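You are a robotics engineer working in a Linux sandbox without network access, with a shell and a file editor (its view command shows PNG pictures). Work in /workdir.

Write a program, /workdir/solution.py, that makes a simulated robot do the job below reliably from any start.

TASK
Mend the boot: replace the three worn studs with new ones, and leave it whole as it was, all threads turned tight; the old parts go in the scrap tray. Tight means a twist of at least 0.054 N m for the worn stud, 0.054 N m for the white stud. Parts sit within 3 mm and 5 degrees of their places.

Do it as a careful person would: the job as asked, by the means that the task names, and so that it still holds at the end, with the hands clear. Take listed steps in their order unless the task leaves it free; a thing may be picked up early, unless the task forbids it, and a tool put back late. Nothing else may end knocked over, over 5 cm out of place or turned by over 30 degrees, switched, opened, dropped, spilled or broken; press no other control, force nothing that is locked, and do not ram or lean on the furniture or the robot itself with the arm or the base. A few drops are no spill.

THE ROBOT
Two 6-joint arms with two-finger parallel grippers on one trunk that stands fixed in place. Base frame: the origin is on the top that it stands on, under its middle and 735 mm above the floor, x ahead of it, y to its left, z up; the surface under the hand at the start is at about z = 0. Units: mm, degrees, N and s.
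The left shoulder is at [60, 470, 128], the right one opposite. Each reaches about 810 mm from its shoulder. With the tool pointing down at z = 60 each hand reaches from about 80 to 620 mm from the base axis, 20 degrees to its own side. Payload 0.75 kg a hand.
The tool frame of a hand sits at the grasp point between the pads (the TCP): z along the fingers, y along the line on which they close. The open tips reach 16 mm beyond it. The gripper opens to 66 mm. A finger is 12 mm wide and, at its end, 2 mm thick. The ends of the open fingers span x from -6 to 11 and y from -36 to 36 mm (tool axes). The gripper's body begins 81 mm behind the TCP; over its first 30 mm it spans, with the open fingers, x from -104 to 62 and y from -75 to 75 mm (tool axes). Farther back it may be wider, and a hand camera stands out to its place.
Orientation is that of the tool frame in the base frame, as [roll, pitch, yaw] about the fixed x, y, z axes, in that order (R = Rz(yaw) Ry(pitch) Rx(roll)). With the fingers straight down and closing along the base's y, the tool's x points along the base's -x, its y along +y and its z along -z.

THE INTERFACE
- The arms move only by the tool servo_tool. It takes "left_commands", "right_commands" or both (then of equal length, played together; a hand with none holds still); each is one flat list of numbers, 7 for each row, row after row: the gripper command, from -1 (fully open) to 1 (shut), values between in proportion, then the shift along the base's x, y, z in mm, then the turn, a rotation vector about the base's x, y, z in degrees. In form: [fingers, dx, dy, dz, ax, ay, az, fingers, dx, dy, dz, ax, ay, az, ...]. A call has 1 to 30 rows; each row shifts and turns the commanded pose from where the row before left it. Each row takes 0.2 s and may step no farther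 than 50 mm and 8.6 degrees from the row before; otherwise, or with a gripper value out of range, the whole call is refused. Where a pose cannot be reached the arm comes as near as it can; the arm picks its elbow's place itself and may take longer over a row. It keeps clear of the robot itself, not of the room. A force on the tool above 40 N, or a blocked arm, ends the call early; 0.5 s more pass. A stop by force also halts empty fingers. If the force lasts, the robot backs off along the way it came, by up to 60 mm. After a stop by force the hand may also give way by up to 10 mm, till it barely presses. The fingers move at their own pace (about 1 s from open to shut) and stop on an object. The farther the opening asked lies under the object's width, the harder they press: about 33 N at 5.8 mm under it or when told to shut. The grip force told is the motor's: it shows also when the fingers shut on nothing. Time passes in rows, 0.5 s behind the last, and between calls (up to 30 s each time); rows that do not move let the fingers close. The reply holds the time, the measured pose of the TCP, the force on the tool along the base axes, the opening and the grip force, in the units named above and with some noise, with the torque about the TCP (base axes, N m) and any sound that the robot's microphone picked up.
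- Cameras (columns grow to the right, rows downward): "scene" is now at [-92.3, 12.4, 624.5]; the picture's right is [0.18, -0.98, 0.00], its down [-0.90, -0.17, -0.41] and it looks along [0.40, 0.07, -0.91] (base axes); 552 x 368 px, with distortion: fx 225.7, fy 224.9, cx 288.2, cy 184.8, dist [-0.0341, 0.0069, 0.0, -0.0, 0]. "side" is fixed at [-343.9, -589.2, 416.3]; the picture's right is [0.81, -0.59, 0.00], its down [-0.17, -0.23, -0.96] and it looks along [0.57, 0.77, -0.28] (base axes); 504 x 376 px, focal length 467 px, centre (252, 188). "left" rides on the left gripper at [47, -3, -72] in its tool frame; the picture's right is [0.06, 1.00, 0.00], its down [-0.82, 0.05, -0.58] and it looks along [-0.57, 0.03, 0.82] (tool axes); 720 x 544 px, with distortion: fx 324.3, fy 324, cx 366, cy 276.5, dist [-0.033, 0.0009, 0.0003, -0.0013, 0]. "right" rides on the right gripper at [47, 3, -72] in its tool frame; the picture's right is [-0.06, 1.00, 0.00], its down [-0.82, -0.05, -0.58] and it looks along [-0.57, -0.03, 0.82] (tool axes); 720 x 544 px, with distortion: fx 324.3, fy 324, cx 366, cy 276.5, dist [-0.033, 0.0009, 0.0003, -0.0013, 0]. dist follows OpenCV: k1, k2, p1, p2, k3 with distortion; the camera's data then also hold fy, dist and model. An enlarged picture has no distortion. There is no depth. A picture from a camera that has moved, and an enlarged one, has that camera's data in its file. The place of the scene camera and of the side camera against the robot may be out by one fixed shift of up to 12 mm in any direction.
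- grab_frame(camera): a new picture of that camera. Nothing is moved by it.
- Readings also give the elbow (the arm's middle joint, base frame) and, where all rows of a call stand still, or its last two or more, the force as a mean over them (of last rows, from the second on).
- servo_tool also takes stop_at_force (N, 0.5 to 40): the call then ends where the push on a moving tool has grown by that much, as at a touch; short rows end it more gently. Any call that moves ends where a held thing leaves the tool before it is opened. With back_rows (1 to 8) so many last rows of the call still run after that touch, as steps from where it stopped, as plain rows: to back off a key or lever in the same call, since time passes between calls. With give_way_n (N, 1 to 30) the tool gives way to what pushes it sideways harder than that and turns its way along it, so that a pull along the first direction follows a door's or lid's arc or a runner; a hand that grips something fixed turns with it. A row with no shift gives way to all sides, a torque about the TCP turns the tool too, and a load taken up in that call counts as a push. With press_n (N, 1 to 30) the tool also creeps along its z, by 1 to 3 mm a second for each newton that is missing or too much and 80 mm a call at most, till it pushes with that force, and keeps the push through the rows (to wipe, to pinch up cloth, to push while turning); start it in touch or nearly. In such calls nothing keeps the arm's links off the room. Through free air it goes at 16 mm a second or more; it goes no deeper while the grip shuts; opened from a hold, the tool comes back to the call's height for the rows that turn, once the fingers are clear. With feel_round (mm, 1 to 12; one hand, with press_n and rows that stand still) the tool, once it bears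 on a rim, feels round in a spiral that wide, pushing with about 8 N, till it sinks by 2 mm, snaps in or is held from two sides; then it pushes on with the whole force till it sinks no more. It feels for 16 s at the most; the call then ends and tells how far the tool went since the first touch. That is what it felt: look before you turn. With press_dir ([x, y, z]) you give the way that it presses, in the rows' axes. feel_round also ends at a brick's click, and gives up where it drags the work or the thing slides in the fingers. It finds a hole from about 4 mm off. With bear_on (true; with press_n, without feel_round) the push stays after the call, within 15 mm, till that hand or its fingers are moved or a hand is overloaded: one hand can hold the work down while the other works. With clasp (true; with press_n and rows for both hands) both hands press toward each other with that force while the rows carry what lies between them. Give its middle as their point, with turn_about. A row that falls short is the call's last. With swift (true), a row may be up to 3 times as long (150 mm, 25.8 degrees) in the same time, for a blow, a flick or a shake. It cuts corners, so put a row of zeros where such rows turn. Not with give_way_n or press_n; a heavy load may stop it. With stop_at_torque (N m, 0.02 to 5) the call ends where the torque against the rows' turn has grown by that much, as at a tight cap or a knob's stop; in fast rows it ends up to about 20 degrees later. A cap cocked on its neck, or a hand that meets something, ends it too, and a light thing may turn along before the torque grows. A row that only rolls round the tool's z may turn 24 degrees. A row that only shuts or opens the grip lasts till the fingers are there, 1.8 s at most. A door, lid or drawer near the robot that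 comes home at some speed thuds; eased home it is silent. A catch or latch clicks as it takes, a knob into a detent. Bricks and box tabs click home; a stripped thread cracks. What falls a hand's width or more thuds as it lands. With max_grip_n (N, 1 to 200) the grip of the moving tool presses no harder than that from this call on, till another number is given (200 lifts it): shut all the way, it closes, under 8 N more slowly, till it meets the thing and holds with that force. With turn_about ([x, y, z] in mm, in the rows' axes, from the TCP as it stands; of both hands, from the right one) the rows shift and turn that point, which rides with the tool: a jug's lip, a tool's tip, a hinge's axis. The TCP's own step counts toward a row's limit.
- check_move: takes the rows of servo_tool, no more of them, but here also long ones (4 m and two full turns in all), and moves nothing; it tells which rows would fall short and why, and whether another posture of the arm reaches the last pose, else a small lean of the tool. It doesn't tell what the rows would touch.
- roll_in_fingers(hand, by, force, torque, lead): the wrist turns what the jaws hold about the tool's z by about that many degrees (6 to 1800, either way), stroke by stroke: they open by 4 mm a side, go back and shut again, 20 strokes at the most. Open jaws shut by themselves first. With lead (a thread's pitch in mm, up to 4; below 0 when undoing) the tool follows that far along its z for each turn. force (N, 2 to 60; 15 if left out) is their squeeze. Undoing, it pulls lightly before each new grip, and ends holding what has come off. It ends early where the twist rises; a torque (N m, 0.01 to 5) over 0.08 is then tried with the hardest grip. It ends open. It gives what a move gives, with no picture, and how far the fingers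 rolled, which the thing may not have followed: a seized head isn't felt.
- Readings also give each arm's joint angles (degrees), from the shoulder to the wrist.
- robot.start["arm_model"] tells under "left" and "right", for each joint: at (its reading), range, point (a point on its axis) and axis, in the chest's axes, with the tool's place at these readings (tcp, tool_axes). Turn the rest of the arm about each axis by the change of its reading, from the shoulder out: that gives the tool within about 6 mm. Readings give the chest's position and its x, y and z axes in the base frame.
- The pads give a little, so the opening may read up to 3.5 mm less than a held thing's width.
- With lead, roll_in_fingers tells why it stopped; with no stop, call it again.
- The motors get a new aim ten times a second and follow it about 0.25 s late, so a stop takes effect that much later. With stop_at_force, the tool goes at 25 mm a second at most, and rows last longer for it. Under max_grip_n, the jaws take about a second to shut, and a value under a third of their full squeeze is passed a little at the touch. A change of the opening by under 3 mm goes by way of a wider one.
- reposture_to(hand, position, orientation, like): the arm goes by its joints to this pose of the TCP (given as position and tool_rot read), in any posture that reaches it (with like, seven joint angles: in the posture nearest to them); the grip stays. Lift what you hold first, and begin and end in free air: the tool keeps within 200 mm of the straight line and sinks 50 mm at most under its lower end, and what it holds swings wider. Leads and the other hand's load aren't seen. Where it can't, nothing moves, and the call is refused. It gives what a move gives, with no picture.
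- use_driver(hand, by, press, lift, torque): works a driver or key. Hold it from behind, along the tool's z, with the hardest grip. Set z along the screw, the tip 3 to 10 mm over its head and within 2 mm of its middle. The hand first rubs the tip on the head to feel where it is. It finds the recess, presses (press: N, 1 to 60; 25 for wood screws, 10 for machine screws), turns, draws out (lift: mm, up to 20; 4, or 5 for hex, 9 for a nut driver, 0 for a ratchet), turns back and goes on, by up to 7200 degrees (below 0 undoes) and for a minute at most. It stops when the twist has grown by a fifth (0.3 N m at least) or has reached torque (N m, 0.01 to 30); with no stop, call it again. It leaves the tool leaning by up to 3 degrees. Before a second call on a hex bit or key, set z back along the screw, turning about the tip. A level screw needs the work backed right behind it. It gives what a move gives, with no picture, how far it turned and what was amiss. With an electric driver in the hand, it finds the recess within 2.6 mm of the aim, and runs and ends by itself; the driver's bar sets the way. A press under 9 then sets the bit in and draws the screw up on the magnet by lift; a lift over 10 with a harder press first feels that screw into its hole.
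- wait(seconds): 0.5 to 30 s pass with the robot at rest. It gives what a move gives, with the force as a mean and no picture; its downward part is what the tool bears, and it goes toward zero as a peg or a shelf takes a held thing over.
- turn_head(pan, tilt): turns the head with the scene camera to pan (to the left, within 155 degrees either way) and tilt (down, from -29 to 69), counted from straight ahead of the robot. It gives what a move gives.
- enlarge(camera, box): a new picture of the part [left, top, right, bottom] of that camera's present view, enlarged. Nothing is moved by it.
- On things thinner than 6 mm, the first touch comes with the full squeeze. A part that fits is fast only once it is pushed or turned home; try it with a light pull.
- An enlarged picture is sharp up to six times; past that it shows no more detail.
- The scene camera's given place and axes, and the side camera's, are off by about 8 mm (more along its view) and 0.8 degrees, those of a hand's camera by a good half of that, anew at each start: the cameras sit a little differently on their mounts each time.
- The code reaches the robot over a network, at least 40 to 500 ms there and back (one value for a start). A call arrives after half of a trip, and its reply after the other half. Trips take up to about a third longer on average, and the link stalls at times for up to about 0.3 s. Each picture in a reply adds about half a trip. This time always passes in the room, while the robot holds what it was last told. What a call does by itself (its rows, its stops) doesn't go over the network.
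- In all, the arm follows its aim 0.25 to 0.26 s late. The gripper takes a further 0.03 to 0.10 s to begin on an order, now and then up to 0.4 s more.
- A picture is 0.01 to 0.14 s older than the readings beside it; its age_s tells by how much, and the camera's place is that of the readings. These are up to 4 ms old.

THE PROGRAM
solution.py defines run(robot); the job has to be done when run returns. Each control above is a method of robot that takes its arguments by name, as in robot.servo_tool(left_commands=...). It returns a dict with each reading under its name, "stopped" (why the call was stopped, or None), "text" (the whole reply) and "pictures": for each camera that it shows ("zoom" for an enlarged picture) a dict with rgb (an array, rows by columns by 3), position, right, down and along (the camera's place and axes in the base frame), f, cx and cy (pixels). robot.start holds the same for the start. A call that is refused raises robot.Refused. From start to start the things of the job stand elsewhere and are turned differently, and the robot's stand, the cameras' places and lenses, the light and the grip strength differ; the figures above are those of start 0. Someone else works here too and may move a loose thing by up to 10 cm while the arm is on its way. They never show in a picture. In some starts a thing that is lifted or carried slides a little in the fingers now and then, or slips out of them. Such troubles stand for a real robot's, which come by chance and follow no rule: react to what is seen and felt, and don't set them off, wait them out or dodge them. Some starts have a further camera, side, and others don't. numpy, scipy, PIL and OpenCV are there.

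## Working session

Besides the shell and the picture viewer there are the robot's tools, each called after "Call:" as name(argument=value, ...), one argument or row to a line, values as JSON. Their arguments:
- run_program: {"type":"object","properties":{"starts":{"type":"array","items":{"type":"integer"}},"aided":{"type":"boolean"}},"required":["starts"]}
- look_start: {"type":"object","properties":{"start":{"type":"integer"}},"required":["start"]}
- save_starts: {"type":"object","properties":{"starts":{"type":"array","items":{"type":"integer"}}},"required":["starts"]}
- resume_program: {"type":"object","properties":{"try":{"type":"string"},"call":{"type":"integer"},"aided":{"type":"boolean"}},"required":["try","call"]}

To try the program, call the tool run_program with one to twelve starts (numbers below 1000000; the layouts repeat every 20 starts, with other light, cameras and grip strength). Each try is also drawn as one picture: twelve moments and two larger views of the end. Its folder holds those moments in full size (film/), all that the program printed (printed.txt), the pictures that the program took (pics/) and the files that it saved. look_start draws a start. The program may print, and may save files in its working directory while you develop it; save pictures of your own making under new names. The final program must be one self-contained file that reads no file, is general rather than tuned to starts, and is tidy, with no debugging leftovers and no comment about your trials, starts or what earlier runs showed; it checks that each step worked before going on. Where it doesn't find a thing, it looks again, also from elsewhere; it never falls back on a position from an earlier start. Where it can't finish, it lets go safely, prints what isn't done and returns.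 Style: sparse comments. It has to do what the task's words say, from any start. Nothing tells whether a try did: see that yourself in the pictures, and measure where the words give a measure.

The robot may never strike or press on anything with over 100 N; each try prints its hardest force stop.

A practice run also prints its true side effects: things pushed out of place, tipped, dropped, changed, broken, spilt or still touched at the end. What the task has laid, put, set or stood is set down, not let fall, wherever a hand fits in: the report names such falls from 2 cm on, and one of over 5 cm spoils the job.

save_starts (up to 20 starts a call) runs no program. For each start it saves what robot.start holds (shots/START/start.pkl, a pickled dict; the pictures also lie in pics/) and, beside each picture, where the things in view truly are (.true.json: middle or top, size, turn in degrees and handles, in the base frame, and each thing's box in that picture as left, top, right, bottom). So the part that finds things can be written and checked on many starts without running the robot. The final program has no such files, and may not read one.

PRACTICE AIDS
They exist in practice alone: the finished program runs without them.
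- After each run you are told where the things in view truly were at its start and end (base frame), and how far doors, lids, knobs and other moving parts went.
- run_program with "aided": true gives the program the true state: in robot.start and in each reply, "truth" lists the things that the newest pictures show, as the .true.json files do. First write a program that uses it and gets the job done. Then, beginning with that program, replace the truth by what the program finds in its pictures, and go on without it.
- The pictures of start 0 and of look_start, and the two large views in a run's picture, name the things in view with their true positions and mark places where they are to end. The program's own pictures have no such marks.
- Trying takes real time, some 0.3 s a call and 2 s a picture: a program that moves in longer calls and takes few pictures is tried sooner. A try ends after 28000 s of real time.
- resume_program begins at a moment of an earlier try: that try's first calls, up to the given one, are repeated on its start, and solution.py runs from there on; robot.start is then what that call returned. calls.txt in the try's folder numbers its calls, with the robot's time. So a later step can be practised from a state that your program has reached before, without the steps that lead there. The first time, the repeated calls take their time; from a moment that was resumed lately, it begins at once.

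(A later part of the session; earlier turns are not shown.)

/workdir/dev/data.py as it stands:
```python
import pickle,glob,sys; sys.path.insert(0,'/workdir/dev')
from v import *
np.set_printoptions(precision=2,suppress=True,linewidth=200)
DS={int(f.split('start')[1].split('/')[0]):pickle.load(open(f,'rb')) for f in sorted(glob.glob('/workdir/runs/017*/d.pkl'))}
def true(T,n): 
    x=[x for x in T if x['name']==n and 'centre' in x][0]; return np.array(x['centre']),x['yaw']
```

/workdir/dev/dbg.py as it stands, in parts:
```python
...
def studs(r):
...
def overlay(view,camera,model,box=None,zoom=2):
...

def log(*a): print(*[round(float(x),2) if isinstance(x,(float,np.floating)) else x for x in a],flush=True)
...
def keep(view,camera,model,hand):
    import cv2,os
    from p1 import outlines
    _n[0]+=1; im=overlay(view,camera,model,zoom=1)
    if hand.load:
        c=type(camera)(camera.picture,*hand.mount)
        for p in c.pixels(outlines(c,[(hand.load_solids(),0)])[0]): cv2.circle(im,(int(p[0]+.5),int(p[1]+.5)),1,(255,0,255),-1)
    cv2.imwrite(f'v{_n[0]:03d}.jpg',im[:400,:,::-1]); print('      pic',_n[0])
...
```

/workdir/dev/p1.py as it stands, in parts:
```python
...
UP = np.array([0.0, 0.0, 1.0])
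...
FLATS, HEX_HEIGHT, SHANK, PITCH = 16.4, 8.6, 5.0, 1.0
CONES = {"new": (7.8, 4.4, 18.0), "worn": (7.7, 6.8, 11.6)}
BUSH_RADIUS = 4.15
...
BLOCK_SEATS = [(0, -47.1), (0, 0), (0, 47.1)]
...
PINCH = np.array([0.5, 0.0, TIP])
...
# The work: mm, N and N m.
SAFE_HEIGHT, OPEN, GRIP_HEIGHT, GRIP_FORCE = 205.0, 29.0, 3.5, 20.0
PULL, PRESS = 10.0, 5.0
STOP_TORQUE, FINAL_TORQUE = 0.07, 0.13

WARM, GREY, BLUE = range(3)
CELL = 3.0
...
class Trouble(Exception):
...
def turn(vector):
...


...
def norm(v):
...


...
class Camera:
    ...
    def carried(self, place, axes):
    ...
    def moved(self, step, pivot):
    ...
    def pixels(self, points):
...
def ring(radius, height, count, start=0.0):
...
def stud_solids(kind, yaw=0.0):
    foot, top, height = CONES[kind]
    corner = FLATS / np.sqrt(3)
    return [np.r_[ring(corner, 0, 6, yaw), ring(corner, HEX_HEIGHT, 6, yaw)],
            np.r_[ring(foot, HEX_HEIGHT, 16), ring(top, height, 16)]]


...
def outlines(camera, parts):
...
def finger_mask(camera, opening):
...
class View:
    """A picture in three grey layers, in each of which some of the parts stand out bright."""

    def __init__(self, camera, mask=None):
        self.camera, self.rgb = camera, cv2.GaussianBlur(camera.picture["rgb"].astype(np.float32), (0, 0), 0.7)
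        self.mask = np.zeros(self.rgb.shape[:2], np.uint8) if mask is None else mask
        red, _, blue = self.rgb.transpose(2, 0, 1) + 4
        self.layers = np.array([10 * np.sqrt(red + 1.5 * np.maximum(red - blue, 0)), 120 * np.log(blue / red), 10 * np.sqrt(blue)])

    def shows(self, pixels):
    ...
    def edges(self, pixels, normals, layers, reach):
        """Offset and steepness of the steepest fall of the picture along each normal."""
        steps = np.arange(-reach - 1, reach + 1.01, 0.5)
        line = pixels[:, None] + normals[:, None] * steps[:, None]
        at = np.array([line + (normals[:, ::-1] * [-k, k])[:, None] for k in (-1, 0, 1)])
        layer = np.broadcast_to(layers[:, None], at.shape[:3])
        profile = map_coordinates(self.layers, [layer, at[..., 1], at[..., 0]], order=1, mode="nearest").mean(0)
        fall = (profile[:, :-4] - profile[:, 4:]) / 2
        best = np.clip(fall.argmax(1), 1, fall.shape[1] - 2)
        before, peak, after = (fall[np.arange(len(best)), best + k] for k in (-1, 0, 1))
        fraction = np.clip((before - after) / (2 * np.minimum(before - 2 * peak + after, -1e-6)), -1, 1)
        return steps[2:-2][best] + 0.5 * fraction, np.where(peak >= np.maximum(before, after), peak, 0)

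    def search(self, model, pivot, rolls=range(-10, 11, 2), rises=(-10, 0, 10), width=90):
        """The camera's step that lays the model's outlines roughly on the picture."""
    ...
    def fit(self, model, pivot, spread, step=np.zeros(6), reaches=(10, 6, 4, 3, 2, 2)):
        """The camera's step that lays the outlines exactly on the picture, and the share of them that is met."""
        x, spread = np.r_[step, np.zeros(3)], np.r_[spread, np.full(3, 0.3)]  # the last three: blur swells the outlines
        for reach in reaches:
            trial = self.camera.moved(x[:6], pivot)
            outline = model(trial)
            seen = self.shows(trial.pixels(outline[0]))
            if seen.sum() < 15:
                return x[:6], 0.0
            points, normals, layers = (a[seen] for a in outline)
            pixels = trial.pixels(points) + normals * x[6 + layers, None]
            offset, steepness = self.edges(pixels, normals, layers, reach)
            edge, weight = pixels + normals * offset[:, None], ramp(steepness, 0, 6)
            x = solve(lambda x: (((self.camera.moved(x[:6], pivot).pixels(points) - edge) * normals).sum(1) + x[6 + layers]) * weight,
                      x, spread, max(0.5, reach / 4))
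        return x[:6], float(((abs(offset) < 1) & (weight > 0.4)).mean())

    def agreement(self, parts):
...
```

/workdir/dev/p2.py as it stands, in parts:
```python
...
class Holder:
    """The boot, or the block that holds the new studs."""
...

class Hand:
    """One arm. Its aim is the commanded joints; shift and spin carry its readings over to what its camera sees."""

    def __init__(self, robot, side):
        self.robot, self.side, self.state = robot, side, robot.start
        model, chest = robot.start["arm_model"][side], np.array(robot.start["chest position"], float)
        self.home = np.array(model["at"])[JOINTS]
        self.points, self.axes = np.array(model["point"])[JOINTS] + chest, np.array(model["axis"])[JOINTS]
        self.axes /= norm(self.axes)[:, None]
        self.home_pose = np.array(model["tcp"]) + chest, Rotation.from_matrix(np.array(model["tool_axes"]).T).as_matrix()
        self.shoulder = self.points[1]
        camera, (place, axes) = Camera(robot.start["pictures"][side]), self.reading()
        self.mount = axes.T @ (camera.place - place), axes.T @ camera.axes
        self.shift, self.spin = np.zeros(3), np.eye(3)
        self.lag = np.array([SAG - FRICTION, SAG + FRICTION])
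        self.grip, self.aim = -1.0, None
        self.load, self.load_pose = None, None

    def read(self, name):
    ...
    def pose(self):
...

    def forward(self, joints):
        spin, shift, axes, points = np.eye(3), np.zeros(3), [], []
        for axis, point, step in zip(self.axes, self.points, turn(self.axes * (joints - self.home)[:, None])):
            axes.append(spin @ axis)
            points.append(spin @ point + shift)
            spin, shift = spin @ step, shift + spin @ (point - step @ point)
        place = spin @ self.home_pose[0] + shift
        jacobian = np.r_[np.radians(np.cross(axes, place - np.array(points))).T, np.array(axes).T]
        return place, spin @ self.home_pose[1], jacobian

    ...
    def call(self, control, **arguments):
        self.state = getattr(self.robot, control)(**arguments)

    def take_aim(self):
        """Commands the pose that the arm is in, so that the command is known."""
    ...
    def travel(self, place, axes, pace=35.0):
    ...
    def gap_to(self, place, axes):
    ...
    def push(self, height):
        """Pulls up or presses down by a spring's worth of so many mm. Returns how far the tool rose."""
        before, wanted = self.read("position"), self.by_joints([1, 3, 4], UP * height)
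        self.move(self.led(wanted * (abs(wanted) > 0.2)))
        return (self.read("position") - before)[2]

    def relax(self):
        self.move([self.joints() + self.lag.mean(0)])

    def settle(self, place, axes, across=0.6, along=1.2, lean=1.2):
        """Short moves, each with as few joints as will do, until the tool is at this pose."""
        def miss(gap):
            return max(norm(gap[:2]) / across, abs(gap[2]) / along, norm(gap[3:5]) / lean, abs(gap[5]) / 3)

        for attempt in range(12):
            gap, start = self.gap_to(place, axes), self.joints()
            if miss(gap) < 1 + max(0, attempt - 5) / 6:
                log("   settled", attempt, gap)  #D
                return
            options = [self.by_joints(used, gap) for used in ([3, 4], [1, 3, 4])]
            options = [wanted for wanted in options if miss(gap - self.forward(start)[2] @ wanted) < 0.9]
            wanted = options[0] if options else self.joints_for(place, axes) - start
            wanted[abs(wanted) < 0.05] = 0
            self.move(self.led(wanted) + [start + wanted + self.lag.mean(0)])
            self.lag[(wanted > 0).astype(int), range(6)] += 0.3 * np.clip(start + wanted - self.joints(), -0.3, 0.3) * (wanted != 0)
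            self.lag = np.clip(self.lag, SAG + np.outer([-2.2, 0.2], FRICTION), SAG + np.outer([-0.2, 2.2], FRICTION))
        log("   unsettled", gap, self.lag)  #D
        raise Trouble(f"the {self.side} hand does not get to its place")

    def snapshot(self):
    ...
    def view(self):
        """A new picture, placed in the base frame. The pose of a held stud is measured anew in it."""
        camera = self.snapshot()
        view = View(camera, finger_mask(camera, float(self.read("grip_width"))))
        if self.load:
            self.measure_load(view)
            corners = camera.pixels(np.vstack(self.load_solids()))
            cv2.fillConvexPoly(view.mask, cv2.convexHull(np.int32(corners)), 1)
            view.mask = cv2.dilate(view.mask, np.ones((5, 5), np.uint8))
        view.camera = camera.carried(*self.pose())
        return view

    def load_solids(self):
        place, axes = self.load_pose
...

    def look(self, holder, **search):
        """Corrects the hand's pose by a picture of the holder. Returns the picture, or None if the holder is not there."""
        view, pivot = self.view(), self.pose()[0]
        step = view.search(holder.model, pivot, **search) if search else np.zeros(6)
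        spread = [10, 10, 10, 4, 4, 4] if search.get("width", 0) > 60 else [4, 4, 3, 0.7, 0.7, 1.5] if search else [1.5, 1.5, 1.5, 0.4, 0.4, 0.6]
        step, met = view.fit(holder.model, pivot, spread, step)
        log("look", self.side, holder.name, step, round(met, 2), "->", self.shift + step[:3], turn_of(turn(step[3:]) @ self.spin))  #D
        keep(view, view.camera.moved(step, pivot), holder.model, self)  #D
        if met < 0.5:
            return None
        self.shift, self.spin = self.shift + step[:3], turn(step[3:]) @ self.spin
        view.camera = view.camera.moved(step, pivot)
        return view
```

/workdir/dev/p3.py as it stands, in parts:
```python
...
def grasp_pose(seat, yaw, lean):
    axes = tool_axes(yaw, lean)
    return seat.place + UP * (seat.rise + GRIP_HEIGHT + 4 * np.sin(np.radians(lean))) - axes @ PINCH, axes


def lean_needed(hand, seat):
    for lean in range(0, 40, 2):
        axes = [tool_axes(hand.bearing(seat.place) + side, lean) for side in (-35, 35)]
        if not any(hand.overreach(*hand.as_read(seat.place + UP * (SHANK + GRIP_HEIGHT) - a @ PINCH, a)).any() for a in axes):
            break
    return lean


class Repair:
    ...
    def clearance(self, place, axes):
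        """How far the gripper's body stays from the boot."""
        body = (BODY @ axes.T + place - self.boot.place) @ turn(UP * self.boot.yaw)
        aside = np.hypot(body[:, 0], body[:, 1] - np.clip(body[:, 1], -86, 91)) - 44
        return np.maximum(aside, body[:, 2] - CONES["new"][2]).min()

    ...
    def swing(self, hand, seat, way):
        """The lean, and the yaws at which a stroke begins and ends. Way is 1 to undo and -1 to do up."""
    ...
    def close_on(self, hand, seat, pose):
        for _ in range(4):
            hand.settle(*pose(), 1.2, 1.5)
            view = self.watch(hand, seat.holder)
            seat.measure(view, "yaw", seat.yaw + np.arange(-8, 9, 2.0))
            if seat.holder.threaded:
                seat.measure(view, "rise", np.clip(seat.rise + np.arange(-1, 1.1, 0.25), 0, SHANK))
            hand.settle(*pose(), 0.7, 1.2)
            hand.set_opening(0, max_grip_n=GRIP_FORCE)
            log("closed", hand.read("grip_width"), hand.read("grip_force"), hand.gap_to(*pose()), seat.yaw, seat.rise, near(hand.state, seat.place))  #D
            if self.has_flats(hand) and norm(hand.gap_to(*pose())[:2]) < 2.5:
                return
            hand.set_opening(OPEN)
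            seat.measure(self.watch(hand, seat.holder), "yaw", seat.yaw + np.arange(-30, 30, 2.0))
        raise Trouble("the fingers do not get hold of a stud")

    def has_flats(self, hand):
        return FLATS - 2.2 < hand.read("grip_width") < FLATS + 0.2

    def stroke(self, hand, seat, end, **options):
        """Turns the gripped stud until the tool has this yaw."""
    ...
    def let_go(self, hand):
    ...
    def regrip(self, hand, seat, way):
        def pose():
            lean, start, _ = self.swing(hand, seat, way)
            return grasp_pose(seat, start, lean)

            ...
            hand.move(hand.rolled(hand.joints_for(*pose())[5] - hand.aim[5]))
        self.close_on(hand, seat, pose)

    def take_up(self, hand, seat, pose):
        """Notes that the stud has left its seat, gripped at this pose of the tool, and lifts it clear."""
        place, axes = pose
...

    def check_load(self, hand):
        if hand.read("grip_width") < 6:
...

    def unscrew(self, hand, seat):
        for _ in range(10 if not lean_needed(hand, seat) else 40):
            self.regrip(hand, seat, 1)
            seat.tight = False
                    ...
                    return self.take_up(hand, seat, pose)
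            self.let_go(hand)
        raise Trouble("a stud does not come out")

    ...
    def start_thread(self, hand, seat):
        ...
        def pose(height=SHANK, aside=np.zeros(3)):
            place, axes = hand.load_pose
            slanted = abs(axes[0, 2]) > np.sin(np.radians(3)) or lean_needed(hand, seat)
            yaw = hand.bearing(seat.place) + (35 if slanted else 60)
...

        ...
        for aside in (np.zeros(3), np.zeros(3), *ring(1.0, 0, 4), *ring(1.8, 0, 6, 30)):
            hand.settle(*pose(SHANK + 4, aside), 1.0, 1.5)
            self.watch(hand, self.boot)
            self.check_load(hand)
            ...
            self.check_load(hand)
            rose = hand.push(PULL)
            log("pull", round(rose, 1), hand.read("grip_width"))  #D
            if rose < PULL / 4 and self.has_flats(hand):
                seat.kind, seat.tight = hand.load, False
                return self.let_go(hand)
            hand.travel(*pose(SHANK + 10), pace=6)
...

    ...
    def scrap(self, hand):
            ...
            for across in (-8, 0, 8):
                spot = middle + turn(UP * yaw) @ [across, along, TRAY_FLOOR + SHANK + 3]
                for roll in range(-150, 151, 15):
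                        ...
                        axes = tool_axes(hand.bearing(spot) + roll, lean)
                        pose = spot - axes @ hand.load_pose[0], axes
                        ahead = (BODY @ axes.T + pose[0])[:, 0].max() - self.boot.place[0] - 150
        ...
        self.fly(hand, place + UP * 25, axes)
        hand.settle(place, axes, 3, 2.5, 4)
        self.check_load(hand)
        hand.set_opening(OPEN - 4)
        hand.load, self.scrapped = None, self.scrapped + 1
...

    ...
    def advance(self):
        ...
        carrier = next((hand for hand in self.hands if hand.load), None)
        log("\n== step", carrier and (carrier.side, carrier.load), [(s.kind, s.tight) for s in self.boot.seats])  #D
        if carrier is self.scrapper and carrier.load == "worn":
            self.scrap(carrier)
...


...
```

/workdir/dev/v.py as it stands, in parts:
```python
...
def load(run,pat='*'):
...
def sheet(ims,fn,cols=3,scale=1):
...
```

```bash
cd /workdir/dev; ls ../runs/020_start1/pics ../runs/019_start1/pics | tr '\n' ' '; python - <<'E'
s=open('p1.py').read()
s=s.replace("WARM, GREY, BLUE = range(3)","WARM, GREY, BLUE, EITHER = range(4)")
s=s.replace('''"""A picture in three grey layers, in each of which some of the parts stand out bright."""''','''"""A picture in grey layers, in each of which some of the parts stand out bright; in the last, bright or dark."""''')
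s=s.replace('''        self.layers = np.array([10 * np.sqrt(red + 1.5 * np.maximum(red - blue, 0)), 120 * np.log(blue / red), 10 * np.sqrt(blue)])''','''        self.layers = np.array([10 * np.sqrt(red + 1.5 * np.maximum(red - blue, 0)), 120 * np.log(blue / red),
                                10 * np.sqrt(blue), 15 * np.sqrt(red)])''')
s=s.replace('''        fall = (profile[:, :-4] - profile[:, 4:]) / 2
''','''        fall = (profile[:, :-4] - profile[:, 4:]) / 2
        fall[layers == EITHER] = abs(fall[layers == EITHER])
''')
s=s.replace('''np.r_[step, np.zeros(3)], np.r_[spread, np.full(3, 0.3)]  # the last three: blur swells the outlines''','''np.r_[step, np.zeros(4)], np.r_[spread, 0.3, 0.3, 0.3, 0.01]  # the last four: blur swells the outlines''')
open('p1.py','w').write(s)
E
cat > t4.py <<'E'
import json,time
from data import *
from p3 import *
def pic(fn):
    d=json.load(open(fn+'.json')); d['rgb']=cv2.imread(fn+'.png')[...,::-1].copy(); return d
def parts(kind,place,axes,yaw=0):
    h,c=stud_solids(kind,yaw)
    return [([s@axes.T+place for s in solids],EITHER) for solids in ([h,c],[h[6:],c],[c[16:]])]
if __name__=='__main__':
  rep=pickle.load(open('/workdir/runs/019_start1/ck07.pkl','rb')); H=rep.hands[1]
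  fs=sorted(glob.glob('/workdir/runs/020_start1/pics/*right.png'))[-4:]+sorted(glob.glob('/workdir/runs/019_start1/pics/*right.png'))[-4:]
  ims=[]
  for f,w in zip(fs,(15.4,13.8,13.8,13.1,15.4,13.8,13.4,12)):
    c=Camera(pic(f[:-4]),*H.mount); v=View(c,finger_mask(c,w)); place,axes=H.load_pose
    t=time.time()
    best=max((v.agreement(parts('new',place+[0,0,z],axes,y)),z,y) for z in np.arange(-2,12,.75) for y in ([0] if w>15 else range(-30,30,10)))
    _,z,y=best; P=parts('new',place+[0,0,z],axes,y); pv=place+[0,0,z-4]
    for sp in([3,.5,3,1,10,5],[.7,.3,1.5,.5,2,3]):
        st,met=v.fit(lambda c:outlines(c,P),pv,sp,reaches=(4,3,2,2))
        b=turn(st[3:]).T
        print(f[-24:],np.array(best),st,round(met,2),pv+b@(place+[0,0,z]-pv-st[:3]),round(time.time()-t,2))
    ims.append(overlay(v,c.moved(st,pv),lambda c:outlines(c,P),(300,170,430,300),3))
  sheet(ims,'a.png',4)
E
python t4.py
```

```text
../runs/019_start1/pics: 000_left.json 000_left.png 000_right.json 000_right.png 000_scene.json 000_scene.png 000_side.json 000_side.png 005_left.json 005_left.png 011_right.json 011_right.png 014_scene.json 014_scene.png 018_right.json 018_right.png 022_right.json 022_right.png 026_left.json 026_left.png 031_left.json 031_left.png 035_left.json 035_left.png 039_left.json 039_left.png 049_left.json 049_left.png 061_left.json 061_left.png 071_left.json 071_left.png 081_left.json 081_left.png 090_left.json 090_left.png 097_left.json 097_left.png 107_left.json 107_left.png 111_left.json 111_left.png 117_left.json 117_left.png 121_left.json 121_left.png 133_left.json 133_left.png 149_left.json 149_left.png 157_left.json 157_left.png 167_left.json 167_left.png 184_left.json 184_left.png 191_left.json 191_left.png 200_left.json 200_left.png 203_left.json 203_left.png 206_left.json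 206_left.png 211_left.json 211_left.png 220_left.json 220_left.png 230_left.json 230_left.png 238_left.json 238_left.png 247_left.json 247_left.png 256_left.json 256_left.png 262_left.json 262_left.png 277_right.json 277_right.png 282_right.json 282_right.png 285_right.json 285_right.png 289_right.json 289_right.png 299_right.json 299_right.png 302_right.json 302_right.png 304_right.json 304_right.png 313_right.json 313_right.png  ../runs/020_start1/pics: 300_right.json 300_right.png 303_right.json 303_right.png 305_right.json 305_right.png 316_right.json 316_right.png tart1/pics/300_right.png [0.46 1.75 0.  ] [ 0.07  0.03  0.08 -0.29 -0.9   1.35] 0.61 [ 0.21 -0.05 21.44] 0.04
tart1/pics/300_right.png [0.46 1.75 0.  ] [-0.01  0.03  0.29 -0.09 -0.74  1.18] 0.6 [ 0.28 -0.03 21.23] 0.06
tart1/pics/303_right.png [0.6 4.  0. ] [ 0.06 -0.19 -0.65 -0.94 -0.78  2.14] 0.88 [ 0.23  0.12 24.43] 0.18
tart1/pics/303_right.png [0.6 4.  0. ] [ 0.05 -0.24 -0.64 -0.43 -0.78  2.13] 0.88 [ 0.24  0.21 24.41] 0.19
tart1/pics/305_right.png [0.56 4.75 0.  ] [ 1.15 -0.01 -2.27  0.17 -2.1  -0.42] 0.68 [-0.69  0.02 26.84] 0.17
tart1/pics/305_right.png [0.56 4.75 0.  ] [ 0.44 -0.14 -0.8  -0.2  -0.65  1.02] 0.72 [-0.16  0.13 25.33] 0.19
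tart1/pics/316_right.png [  0.4   5.5 -30. ] [-0.35  0.12  1.08 -0.38  1.74 -2.81] 0.45 [ 0.49 -0.12 24.21] 0.18
tart1/pics/316_right.png [  0.4   5.5 -30. ] [-0.29  0.08  0.85 -0.15  1.36 -2.59] 0.41 [ 0.44 -0.07 24.43] 0.2
tart1/pics/299_right.png [0.55 1.75 0.  ] [-0.06 -0.    0.22 -0.34 -0.61  0.76] 0.7 [ 0.32 -0.02 21.31] 0.04
tart1/pics/299_right.png [0.55 1.75 0.  ] [-0.05 -0.02  0.2  -0.15 -0.63  0.73] 0.7 [ 0.31  0.01 21.33] 0.06
tart1/pics/302_right.png [  0.56   4.75 -10.  ] [-0.04 -0.24 -0.04 -0.7  -0.9  -4.24] 0.85 [ 0.31  0.19 24.57] 0.17
tart1/pics/302_right.png [  0.56   4.75 -10.  ] [ 0.04 -0.31 -0.19 -0.28 -1.04 -2.59] 0.85 [ 0.24  0.29 24.71] 0.19
tart1/pics/304_right.png [  0.55   4.75 -20.  ] [ 1.01  0.07 -2.14 -0.1  -2.22  3.28] 0.75 [-0.56 -0.02 26.7 ] 0.18
tart1/pics/304_right.png [  0.55   4.75 -20.  ] [ 0.42 -0.08 -0.92 -0.27 -0.49  3.23] 0.73 [-0.15  0.08 25.45] 0.2
tart1/pics/313_right.png [  0.36  11.5  -30.  ] [-2.16 -0.09  4.52  0.28  1.91  4.48] 0.61 [ 2.39 -0.08 26.83] 0.17
tart1/pics/313_right.png [  0.36  11.5  -30.  ] [-0.58  0.28 -0.12  0.19 -0.32  2.76] 0.65 [ 0.81 -0.3  31.39] 0.19
```

View /workdir/pics/a.png

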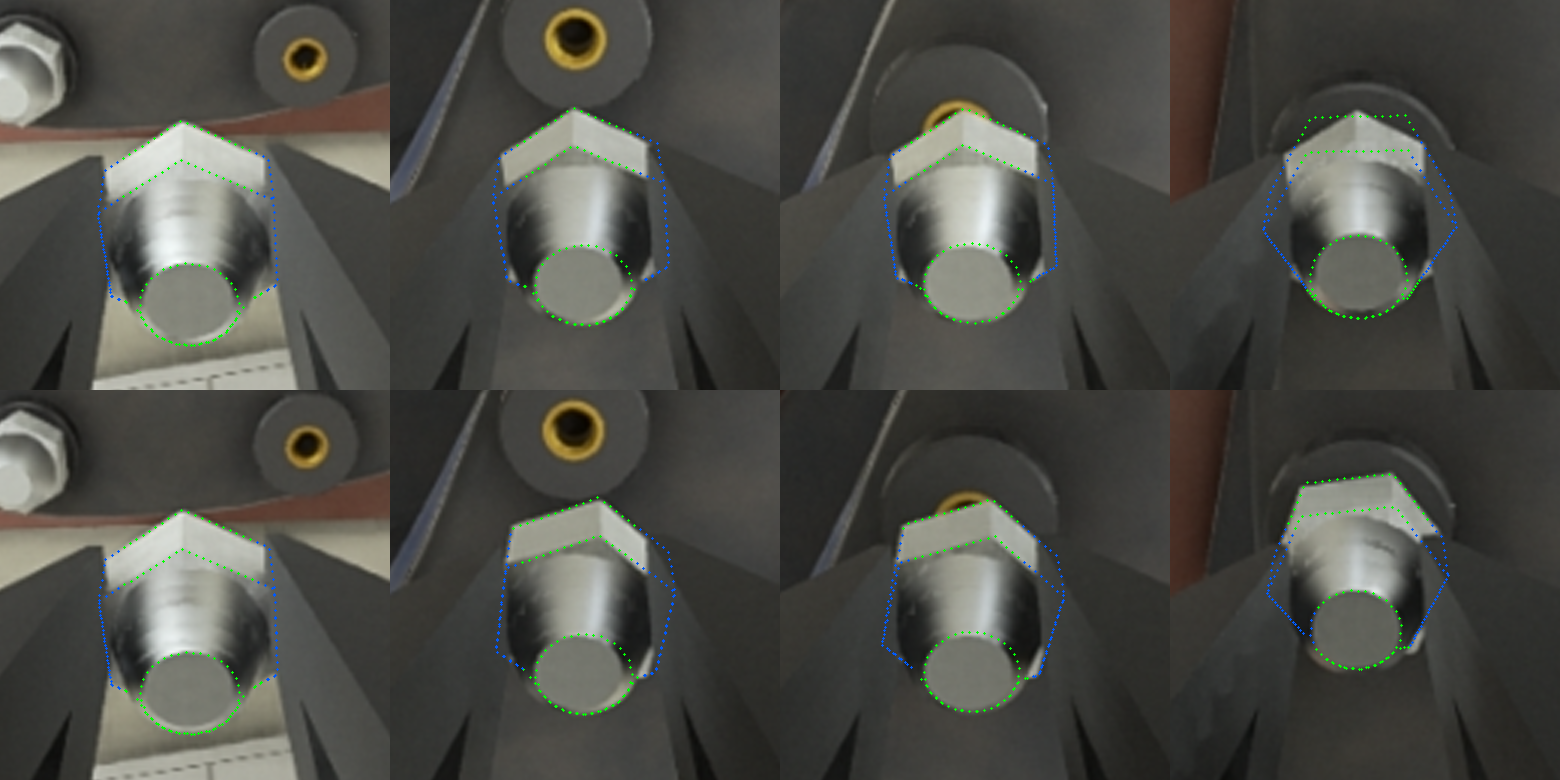

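```bash
cd /workdir/dev; cat > t5.py <<'E'
from t4 import *
print([t for t in DS[0]['truth'] if t['name'] in('white stud','worn stud')][::4])
rep=pickle.load(open('/workdir/runs/019_start1/ck07.pkl','rb'))
ims=[]
for f,box in(('289_right',(300,180,440,320)),('285_right',(300,150,440,290)),('039_left',(300,180,440,320)),('090_left',(300,180,440,320)),('097_left',(300,170,440,310)),('191_left',(300,170,440,310)),('256_left',(300,170,440,310)),('299_right',(300,170,440,310))):
    p=pic('/workdir/runs/019_start1/pics/'+f)['rgb']; ims.append(cv2.resize(p[box[1]:box[3],box[0]:box[2]],None,fx=2.8,fy=2.8,interpolation=cv2.INTER_CUBIC))
sheet(ims,'a.png',4)
E
python t5.py
```

```text
[{'name': 'white stud', 'centre': [147.0, -161.0, 31.0], 'size': [16.0, 19.0, 23.0], 'yaw': -90.0, 'tilt': 0, 'foot_top_z': [19.0, 42.0]}, {'name': 'white stud', 'centre': [147.0, -255.0, 31.0], 'size': [16.0, 19.0, 23.0], 'yaw': -90.0, 'tilt': 0, 'foot_top_z': [19.0, 42.0]}, {'name': 'worn stud', 'centre': [135.0, 140.0, 137.0], 'size': [16.0, 19.0, 18.0], 'yaw': -90.0, 'tilt': 0, 'foot_top_z': [129.0, 146.0]}]
```

View /workdir/pics/a.png

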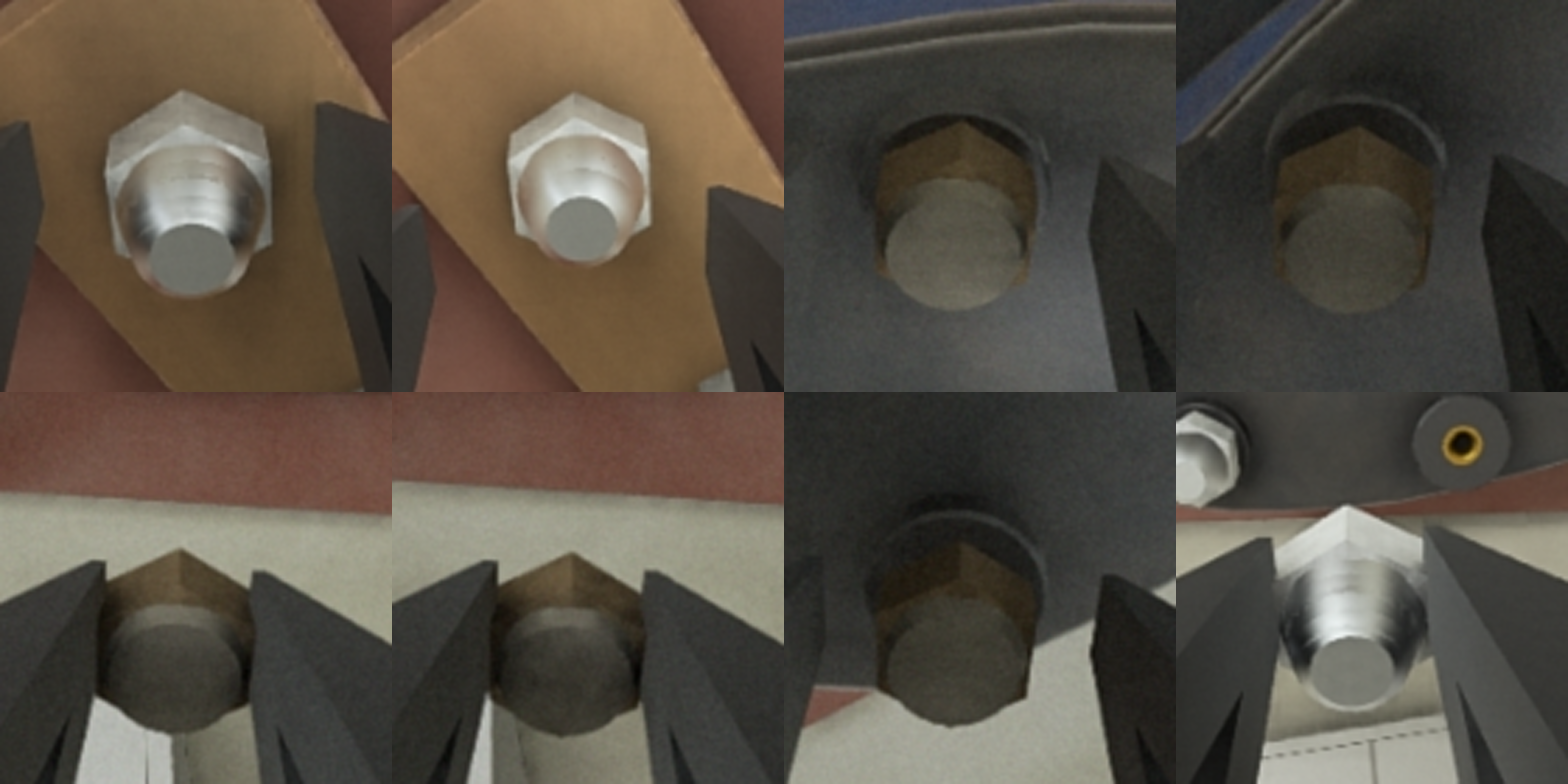

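```bash
cd /workdir/dev; python - <<'E'
s=open('p1.py').read()
s=s.replace('''CONES = {"new": (7.8, 4.4, 18.0), "worn": (7.7, 6.8, 11.6)}''','''CONES = {"new": [(7.8, HEX_HEIGHT), (5.2, 16.8), (4.0, 18.0)], "worn": [(7.7, HEX_HEIGHT), (6.8, 11.6)]}  # radius, height''')
s=s.replace('''    foot, top, height = CONES[kind]
''','')
s=s.replace('''            np.r_[ring(foot, HEX_HEIGHT, 16), ring(top, height, 16)]]''','''            np.vstack([ring(radius, height, 16) for radius, height in CONES[kind]])]''')
open('p1.py','w').write(s)
s=open('p3.py').read()
s=s.replace('CONES["new"][2]','CONES["new"][-1][1]')
open('p3.py','w').write(s)
E
cat > t6.py <<'E'
from t4 import *
import p1,itertools
V=[]
def build():
  V.clear()
  for k,d in DS.items():
    T=d['truth']; p,_=true(T,'stud block'); H=Holder('block',24,BLOCK_SEATS,find_block); H.place=np.array([p[0],p[1],24.])
    for s in H.seats: s.kind='new'
    sh,sp=np.zeros(3),np.eye(3)
    for n in('block','b1','b2','b3'):
        e=d[n]; loc=Camera(e['pic'],*e['mount']); P,R=e['pose']; P,R=P+sh,sp@R
        v=View(loc.carried(P,R),finger_mask(loc,e['w']))
        st=v.search(H.model,P,rolls=(-4,0,4),rises=(0,)) if n=='block' else np.zeros(6)
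        st,q=v.fit(H.model,P,[10,10,10,4,4,4] if n=='block' else [2,2,2,.7,.7,.7],st)
        sh=sh+st[:3]; sp=turn(st[3:])@sp; v.camera=v.camera.moved(st,P)
        if n!='block': V.append((v,H,q))
  print('met',np.mean([x[2] for x in V]))
def sc(f): return np.mean([v.agreement(sum([f(s.place) for s in H.seats],[])) for v,H,_ in V])
for it in range(2):
    build()
    r=sorted([(round(sc(lambda p:[([ring(r,h,16)+p],EITHER)]),3),r,h) for r in(3.6,3.8,4,4.2) for h in(17.6,18,18.4,18.8)])[::-1]; print('disc',r[:4]); disc=r[0][1:]
    out=[]
    for r1,h1 in itertools.product((4.8,5.1,5.4,5.7),(15.8,16.3,16.8,17.3)):
        CONES['new'][1:]=[(r1,h1),disc]; out.append((round(sc(lambda p:[([s+p for s in stud_solids('new')],GREY)]),3),r1,h1))
    out.sort(reverse=True); print(out[:5]); CONES['new'][1]=out[0][1:]
    print('hex top',[(h,round(sc(lambda p:[([ring(FLATS/3**.5,h,6)+p,stud_solids('new')[1]+p],EITHER)]),3)) for h in(7.8,8.2,8.6,9,9.4)])
build()
E
python t6.py
```

```text
met 0.9627769307077787
disc [(np.float64(0.513), 4, 18), (np.float64(0.505), 4, 17.6), (np.float64(0.487), 4.2, 18), (np.float64(0.473), 4, 18.4)]
[(np.float64(0.771), 5.7, 15.8), (np.float64(0.768), 5.4, 16.3), (np.float64(0.767), 5.7, 16.3), (np.float64(0.767), 5.4, 16.8), (np.float64(0.765), 5.1, 17.3)]
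hex top [(7.8, np.float64(0.624)), (8.2, np.float64(0.663)), (8.6, np.float64(0.662)), (9, np.float64(0.615)), (9.4, np.float64(0.552))]
met 0.9654385990724913
disc [(np.float64(0.518), 4, 18), (np.float64(0.512), 4, 17.6), (np.float64(0.487), 4.2, 18), (np.float64(0.471), 4, 18.4)]
[(np.float64(0.772), 5.7, 15.8), (np.float64(0.769), 5.4, 16.3), (np.float64(0.767), 5.7, 16.3), (np.float64(0.766), 5.4, 16.8), (np.float64(0.766), 5.1, 16.8)]
hex top [(7.8, np.float64(0.624)), (8.2, np.float64(0.662)), (8.6, np.float64(0.66)), (9, np.float64(0.612)), (9.4, np.float64(0.549))]
met 0.9654385990724913
```

```bash
cd /workdir/dev; python - <<'E'
from t4 import *
sheet([pic('/workdir/runs/019_start1/pics/'+f)['rgb'][:380] for f in('191_left','256_left')],'a.png',2)
E
```

```text
(no output)
```

View /workdir/pics/a.png

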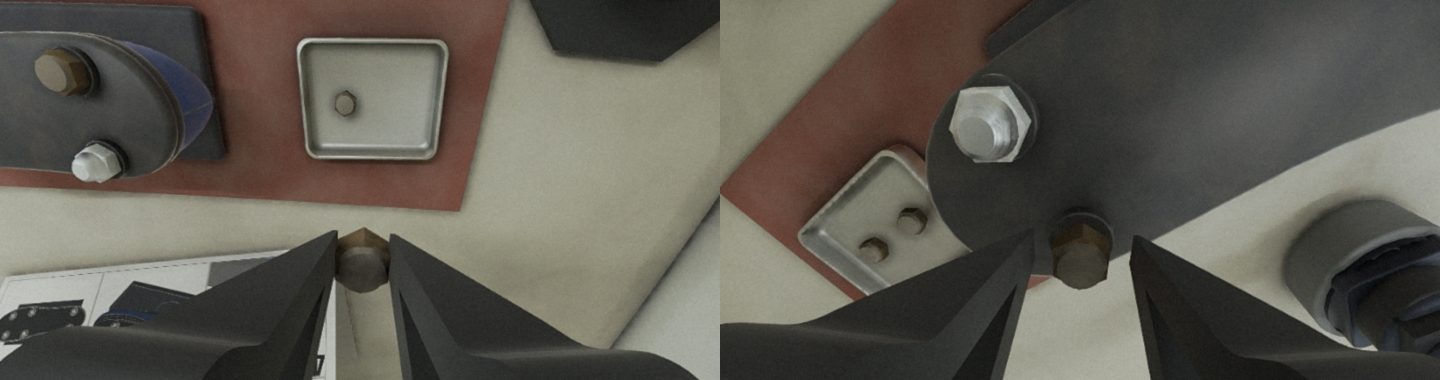

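```bash
cd /workdir/dev; python - <<'E'
s=open('p1.py').read()
s=s.replace("(5.2, 16.8), (4.0, 18.0)","(5.5, 16.3), (4.0, 18.0)")
s=s.replace("SAFE_HEIGHT, OPEN, GRIP_HEIGHT, GRIP_FORCE = 205.0, 29.0, 3.5, 20.0\nPULL, PRESS = 10.0, 5.0","SAFE_HEIGHT, OPEN, GRIP_FORCE = 205.0, 29.0, 20.0\nOVER_SOLE, OVER_BLOCK = 3.3, 1.0\nPULL, PRESS = 8.0, 5.0")
open('p1.py','w').write(s)

s=open('p2.py').read()
s=s.replace('''class Hand:
''','''class Load:
    """A held stud, placed in the tool's frame: as it was gripped, and as it was last seen."""

    def __init__(self, kind, place, along):
        along = along * [1, 0, 1] / norm(along[[0, 2]])
        self.kind, self.yaw = kind, 0.0
        self.place, self.axes = self.gripped = place * [1, 0, 1], np.c_[np.cross([0, 1, 0], along), [0, 1, 0], along]

    def parts(self):
        hexagon, cone = (solid @ self.axes.T + self.place for solid in stud_solids(self.kind, self.yaw))
        return [([hexagon, cone], EITHER), ([hexagon[6:], cone], EITHER), ([cone[-16:]], EITHER)]

    def measure(self, view, on_flats):
        """Finds how far the stud has slid and turned in the fingers."""
        def score(slide, yaw):
            self.place, self.axes, self.yaw = self.gripped[0] - self.gripped[1][:, 2] * slide, self.gripped[1], yaw
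            return view.agreement(self.parts()) - 0.004 * abs(slide)

        before = self.place, self.axes, self.yaw
        slides, yaws = (np.arange(-3, 10, 0.75), [0]) if on_flats else (np.arange(3, 16, 0.75), range(-30, 30, 10))
        best = max(((slide, yaw) for slide in slides for yaw in yaws), key=lambda trial: score(*trial))
        score(*best)
        parts, pivot = self.parts(), self.place + self.axes[:, 2] * 4
        step, met = view.fit(lambda c: outlines(c, parts), pivot, [0.5, 0.3, 1.5, 0.5, 2, 2], reaches=(4, 3, 2, 2))
        back = turn(step[3:] * [0, 1, 0]).T
        self.place, self.axes = pivot + back @ (self.place - pivot - step[:3]), back @ self.axes
        log("   load", best, step, round(met, 2), self.place, np.degrees(self.axes[0, 2]).round(1))  #D
        if met < 0.4:
            self.place, self.axes, self.yaw = before


class Hand:
''')
s=s.replace("        self.load, self.load_pose = None, None\n","        self.load = None\n")
a=s.index("        if self.load:\n            self.measure_load"); b=s.index("    def look(self")
s=s[:a]+'''        if self.load:
            self.load.measure(view, self.has_flats())
            corners = camera.pixels(np.vstack(self.load.parts()[0][0]))
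            cv2.fillConvexPoly(view.mask, cv2.convexHull(np.int32(corners)), 1)
            view.mask = cv2.dilate(view.mask, np.ones((5, 5), np.uint8))
        view.camera = camera.carried(*self.pose())
        return view

'''+s[b:]
s=s.replace('''    def forward(self, joints):''','''    def has_flats(self):
        return FLATS - 1.7 < self.read("grip_width") < FLATS + 0.2

    def forward(self, joints):''')
s=s.replace('''    def relax(self):''','''    def lifts_freely(self):
        return self.push(PULL) > PULL / 4 and self.push(PULL) > PULL / 3

    def relax(self):''')
s=s.replace('''        return (self.read("position") - before)[2]''','''        log("   push", round(height, 1), round((self.read("position") - before)[2], 1), self.read("grip_width"))  #D
        return (self.read("position") - before)[2]''')
s=s.replace('''        self.state = getattr(self.robot, control)(**arguments)
''','''        self.state = getattr(self.robot, control)(**arguments)
        held(self)  #D
''')
s=s.replace('''        for attempt in range(12):
            gap, start''','''        lag = self.lag.copy()
        for attempt in range(12):
            gap, start''')
s=s.replace('''        log("   unsettled", gap, self.lag)  #D
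''','''        log("   unsettled", gap, self.lag)  #D
        self.lag = lag
''')
open('p2.py','w').write(s)

s=open('p3.py').read()
s=s.replace('''    return seat.place + UP * (seat.rise + GRIP_HEIGHT + 4 * np.sin(np.radians(lean))) - axes @ PINCH, axes''','''    height = (OVER_SOLE if seat.holder.threaded else OVER_BLOCK) + 4 * np.sin(np.radians(lean))
    return seat.place + UP * height - axes @ PINCH, axes''')
s=s.replace("(SHANK + GRIP_HEIGHT)","(SHANK + OVER_SOLE)")
s=s.replace('''    def has_flats(self, hand):
        return FLATS - 2.2 < hand.read("grip_width") < FLATS + 0.2

''','').replace("self.has_flats(hand)","hand.has_flats()")
s=s.replace('''            if hand.has_flats() and norm(hand.gap_to(*pose())[:2]) < 2.5:
                return
''','''            if hand.has_flats() and norm(hand.gap_to(*pose())[:2]) < 2.5:
                place, axes = hand.pose()
                return Load(seat.kind, axes.T @ (seat.place + UP * seat.rise - place), axes.T @ UP)
''')
s=s.replace("        self.close_on(hand, seat, pose)\n\n    def take_up","        return self.close_on(hand, seat, pose)\n\n    def take_up")
a=s.index("    def take_up"); b=s.index("    def check_load")
s=s[:a]+'''    def take_up(self, hand, seat, load):
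        hand.load, seat.kind = load, None
        place, axes = hand.pose()
        hand.travel(place + UP * 20, axes, pace=6)
        self.check_load(hand)

'''+s[b:]
a=s.index("            self.regrip(hand, seat, 1)"); b=s.index("            self.let_go(hand)\n        raise Trouble(\"a stud does not come out")
s=s[:a]+'''            load = self.regrip(hand, seat, 1)
            seat.tight = False
            self.stroke(hand, seat, self.swing(hand, seat, 1)[2])
            if seat.rise > SHANK - 1.5 and hand.has_flats() and hand.lifts_freely() and hand.has_flats():
                return self.take_up(hand, seat, load)
'''+s[b:]
s=s.replace('''        self.close_on(hand, seat, pose)
        gripped = hand.pose()
        hand.push(PULL)
        self.take_up(hand, seat, gripped)''','''        load = self.close_on(hand, seat, pose)
        hand.push(PULL)
        self.take_up(hand, seat, load)''')
s=s.replace("            place, axes = hand.load_pose\n            slanted","            place, axes = hand.load.place, hand.load.axes\n            slanted")
s=s.replace('''            hand.settle(*pose(SHANK + 4, aside), 1.0, 1.5)
''','''            hand.settle(*pose(SHANK + 6, aside), 1.0, 1.5)
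''')
s=s.replace('''            rose = hand.push(PULL)
            log("pull", round(rose, 1), hand.read("grip_width"))  #D
            if rose < PULL / 4 and hand.has_flats():
                seat.kind, seat.tight = hand.load, False
''','''            if not hand.lifts_freely():
                seat.kind, seat.tight = hand.load.kind, False
''')
s=s.replace("hand.load_pose[0]","hand.load.place").replace("carrier.load == ","carrier.load.kind == ").replace("(carrier.side, carrier.load)","(carrier.side, carrier.load.kind)")
s=s.replace("TRAY_FLOOR + SHANK + 3]","TRAY_FLOOR + SHANK + 8]")
s=s.replace('''        hand.settle(place, axes, 3, 2.5, 4)
        self.check_load(hand)
''','''        hand.settle(place, axes, 3, 3, 4)
        hand.push(hand.gap_to(place, axes)[2] - 9)
        self.check_load(hand)
''')
open('p3.py','w').write(s)

s=open('dbg.py').read()
s=s.replace("outlines(c,[(hand.load_solids(),0)])","outlines(c,hand.load.parts())")
s+='''
_h={}
def held(h):
    if not h.load: _h.pop(h.side,None); return
    p,R=h.pose(); q=p+R@h.load.gripped[0]
    c=[s for s in studs(h.state) if np.linalg.norm(np.array(s[1])-q)<45 and s[0][:2]==('wh' if h.load.kind=='new' else 'wo')]
    c.sort(key=lambda s:np.linalg.norm(np.array(s[1])-q-[0,0,5]))
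    w=float(h.read('grip_width'))
    z=(round(q[2]+(6.5 if h.load.kind=='new' else 3.3)-c[0][1][2],1),c[0][3]) if c else None
    old=_h.get(h.side)
    if old is None or abs(old[0]-w)>.25 or (z is None)!=(old[1] is None) or (z and (abs(z[0]-old[1][0])>1.8 or abs(z[1]-old[1][1])>3)):
        print('      HELD',h.state['time'],'w',w,'slide,tilt',z,p); _h[h.side]=(w,z)
'''
open('dbg.py','w').write(s)
E
cd ..; printf "import sys; sys.path.insert(0,'/workdir/dev')\nfrom p3 import *\n" > solution.py; python -c "import solution"; grep -n "GRIP_HEIGHT\|load_pose" dev/p?.py
```

```text
(no output)
```

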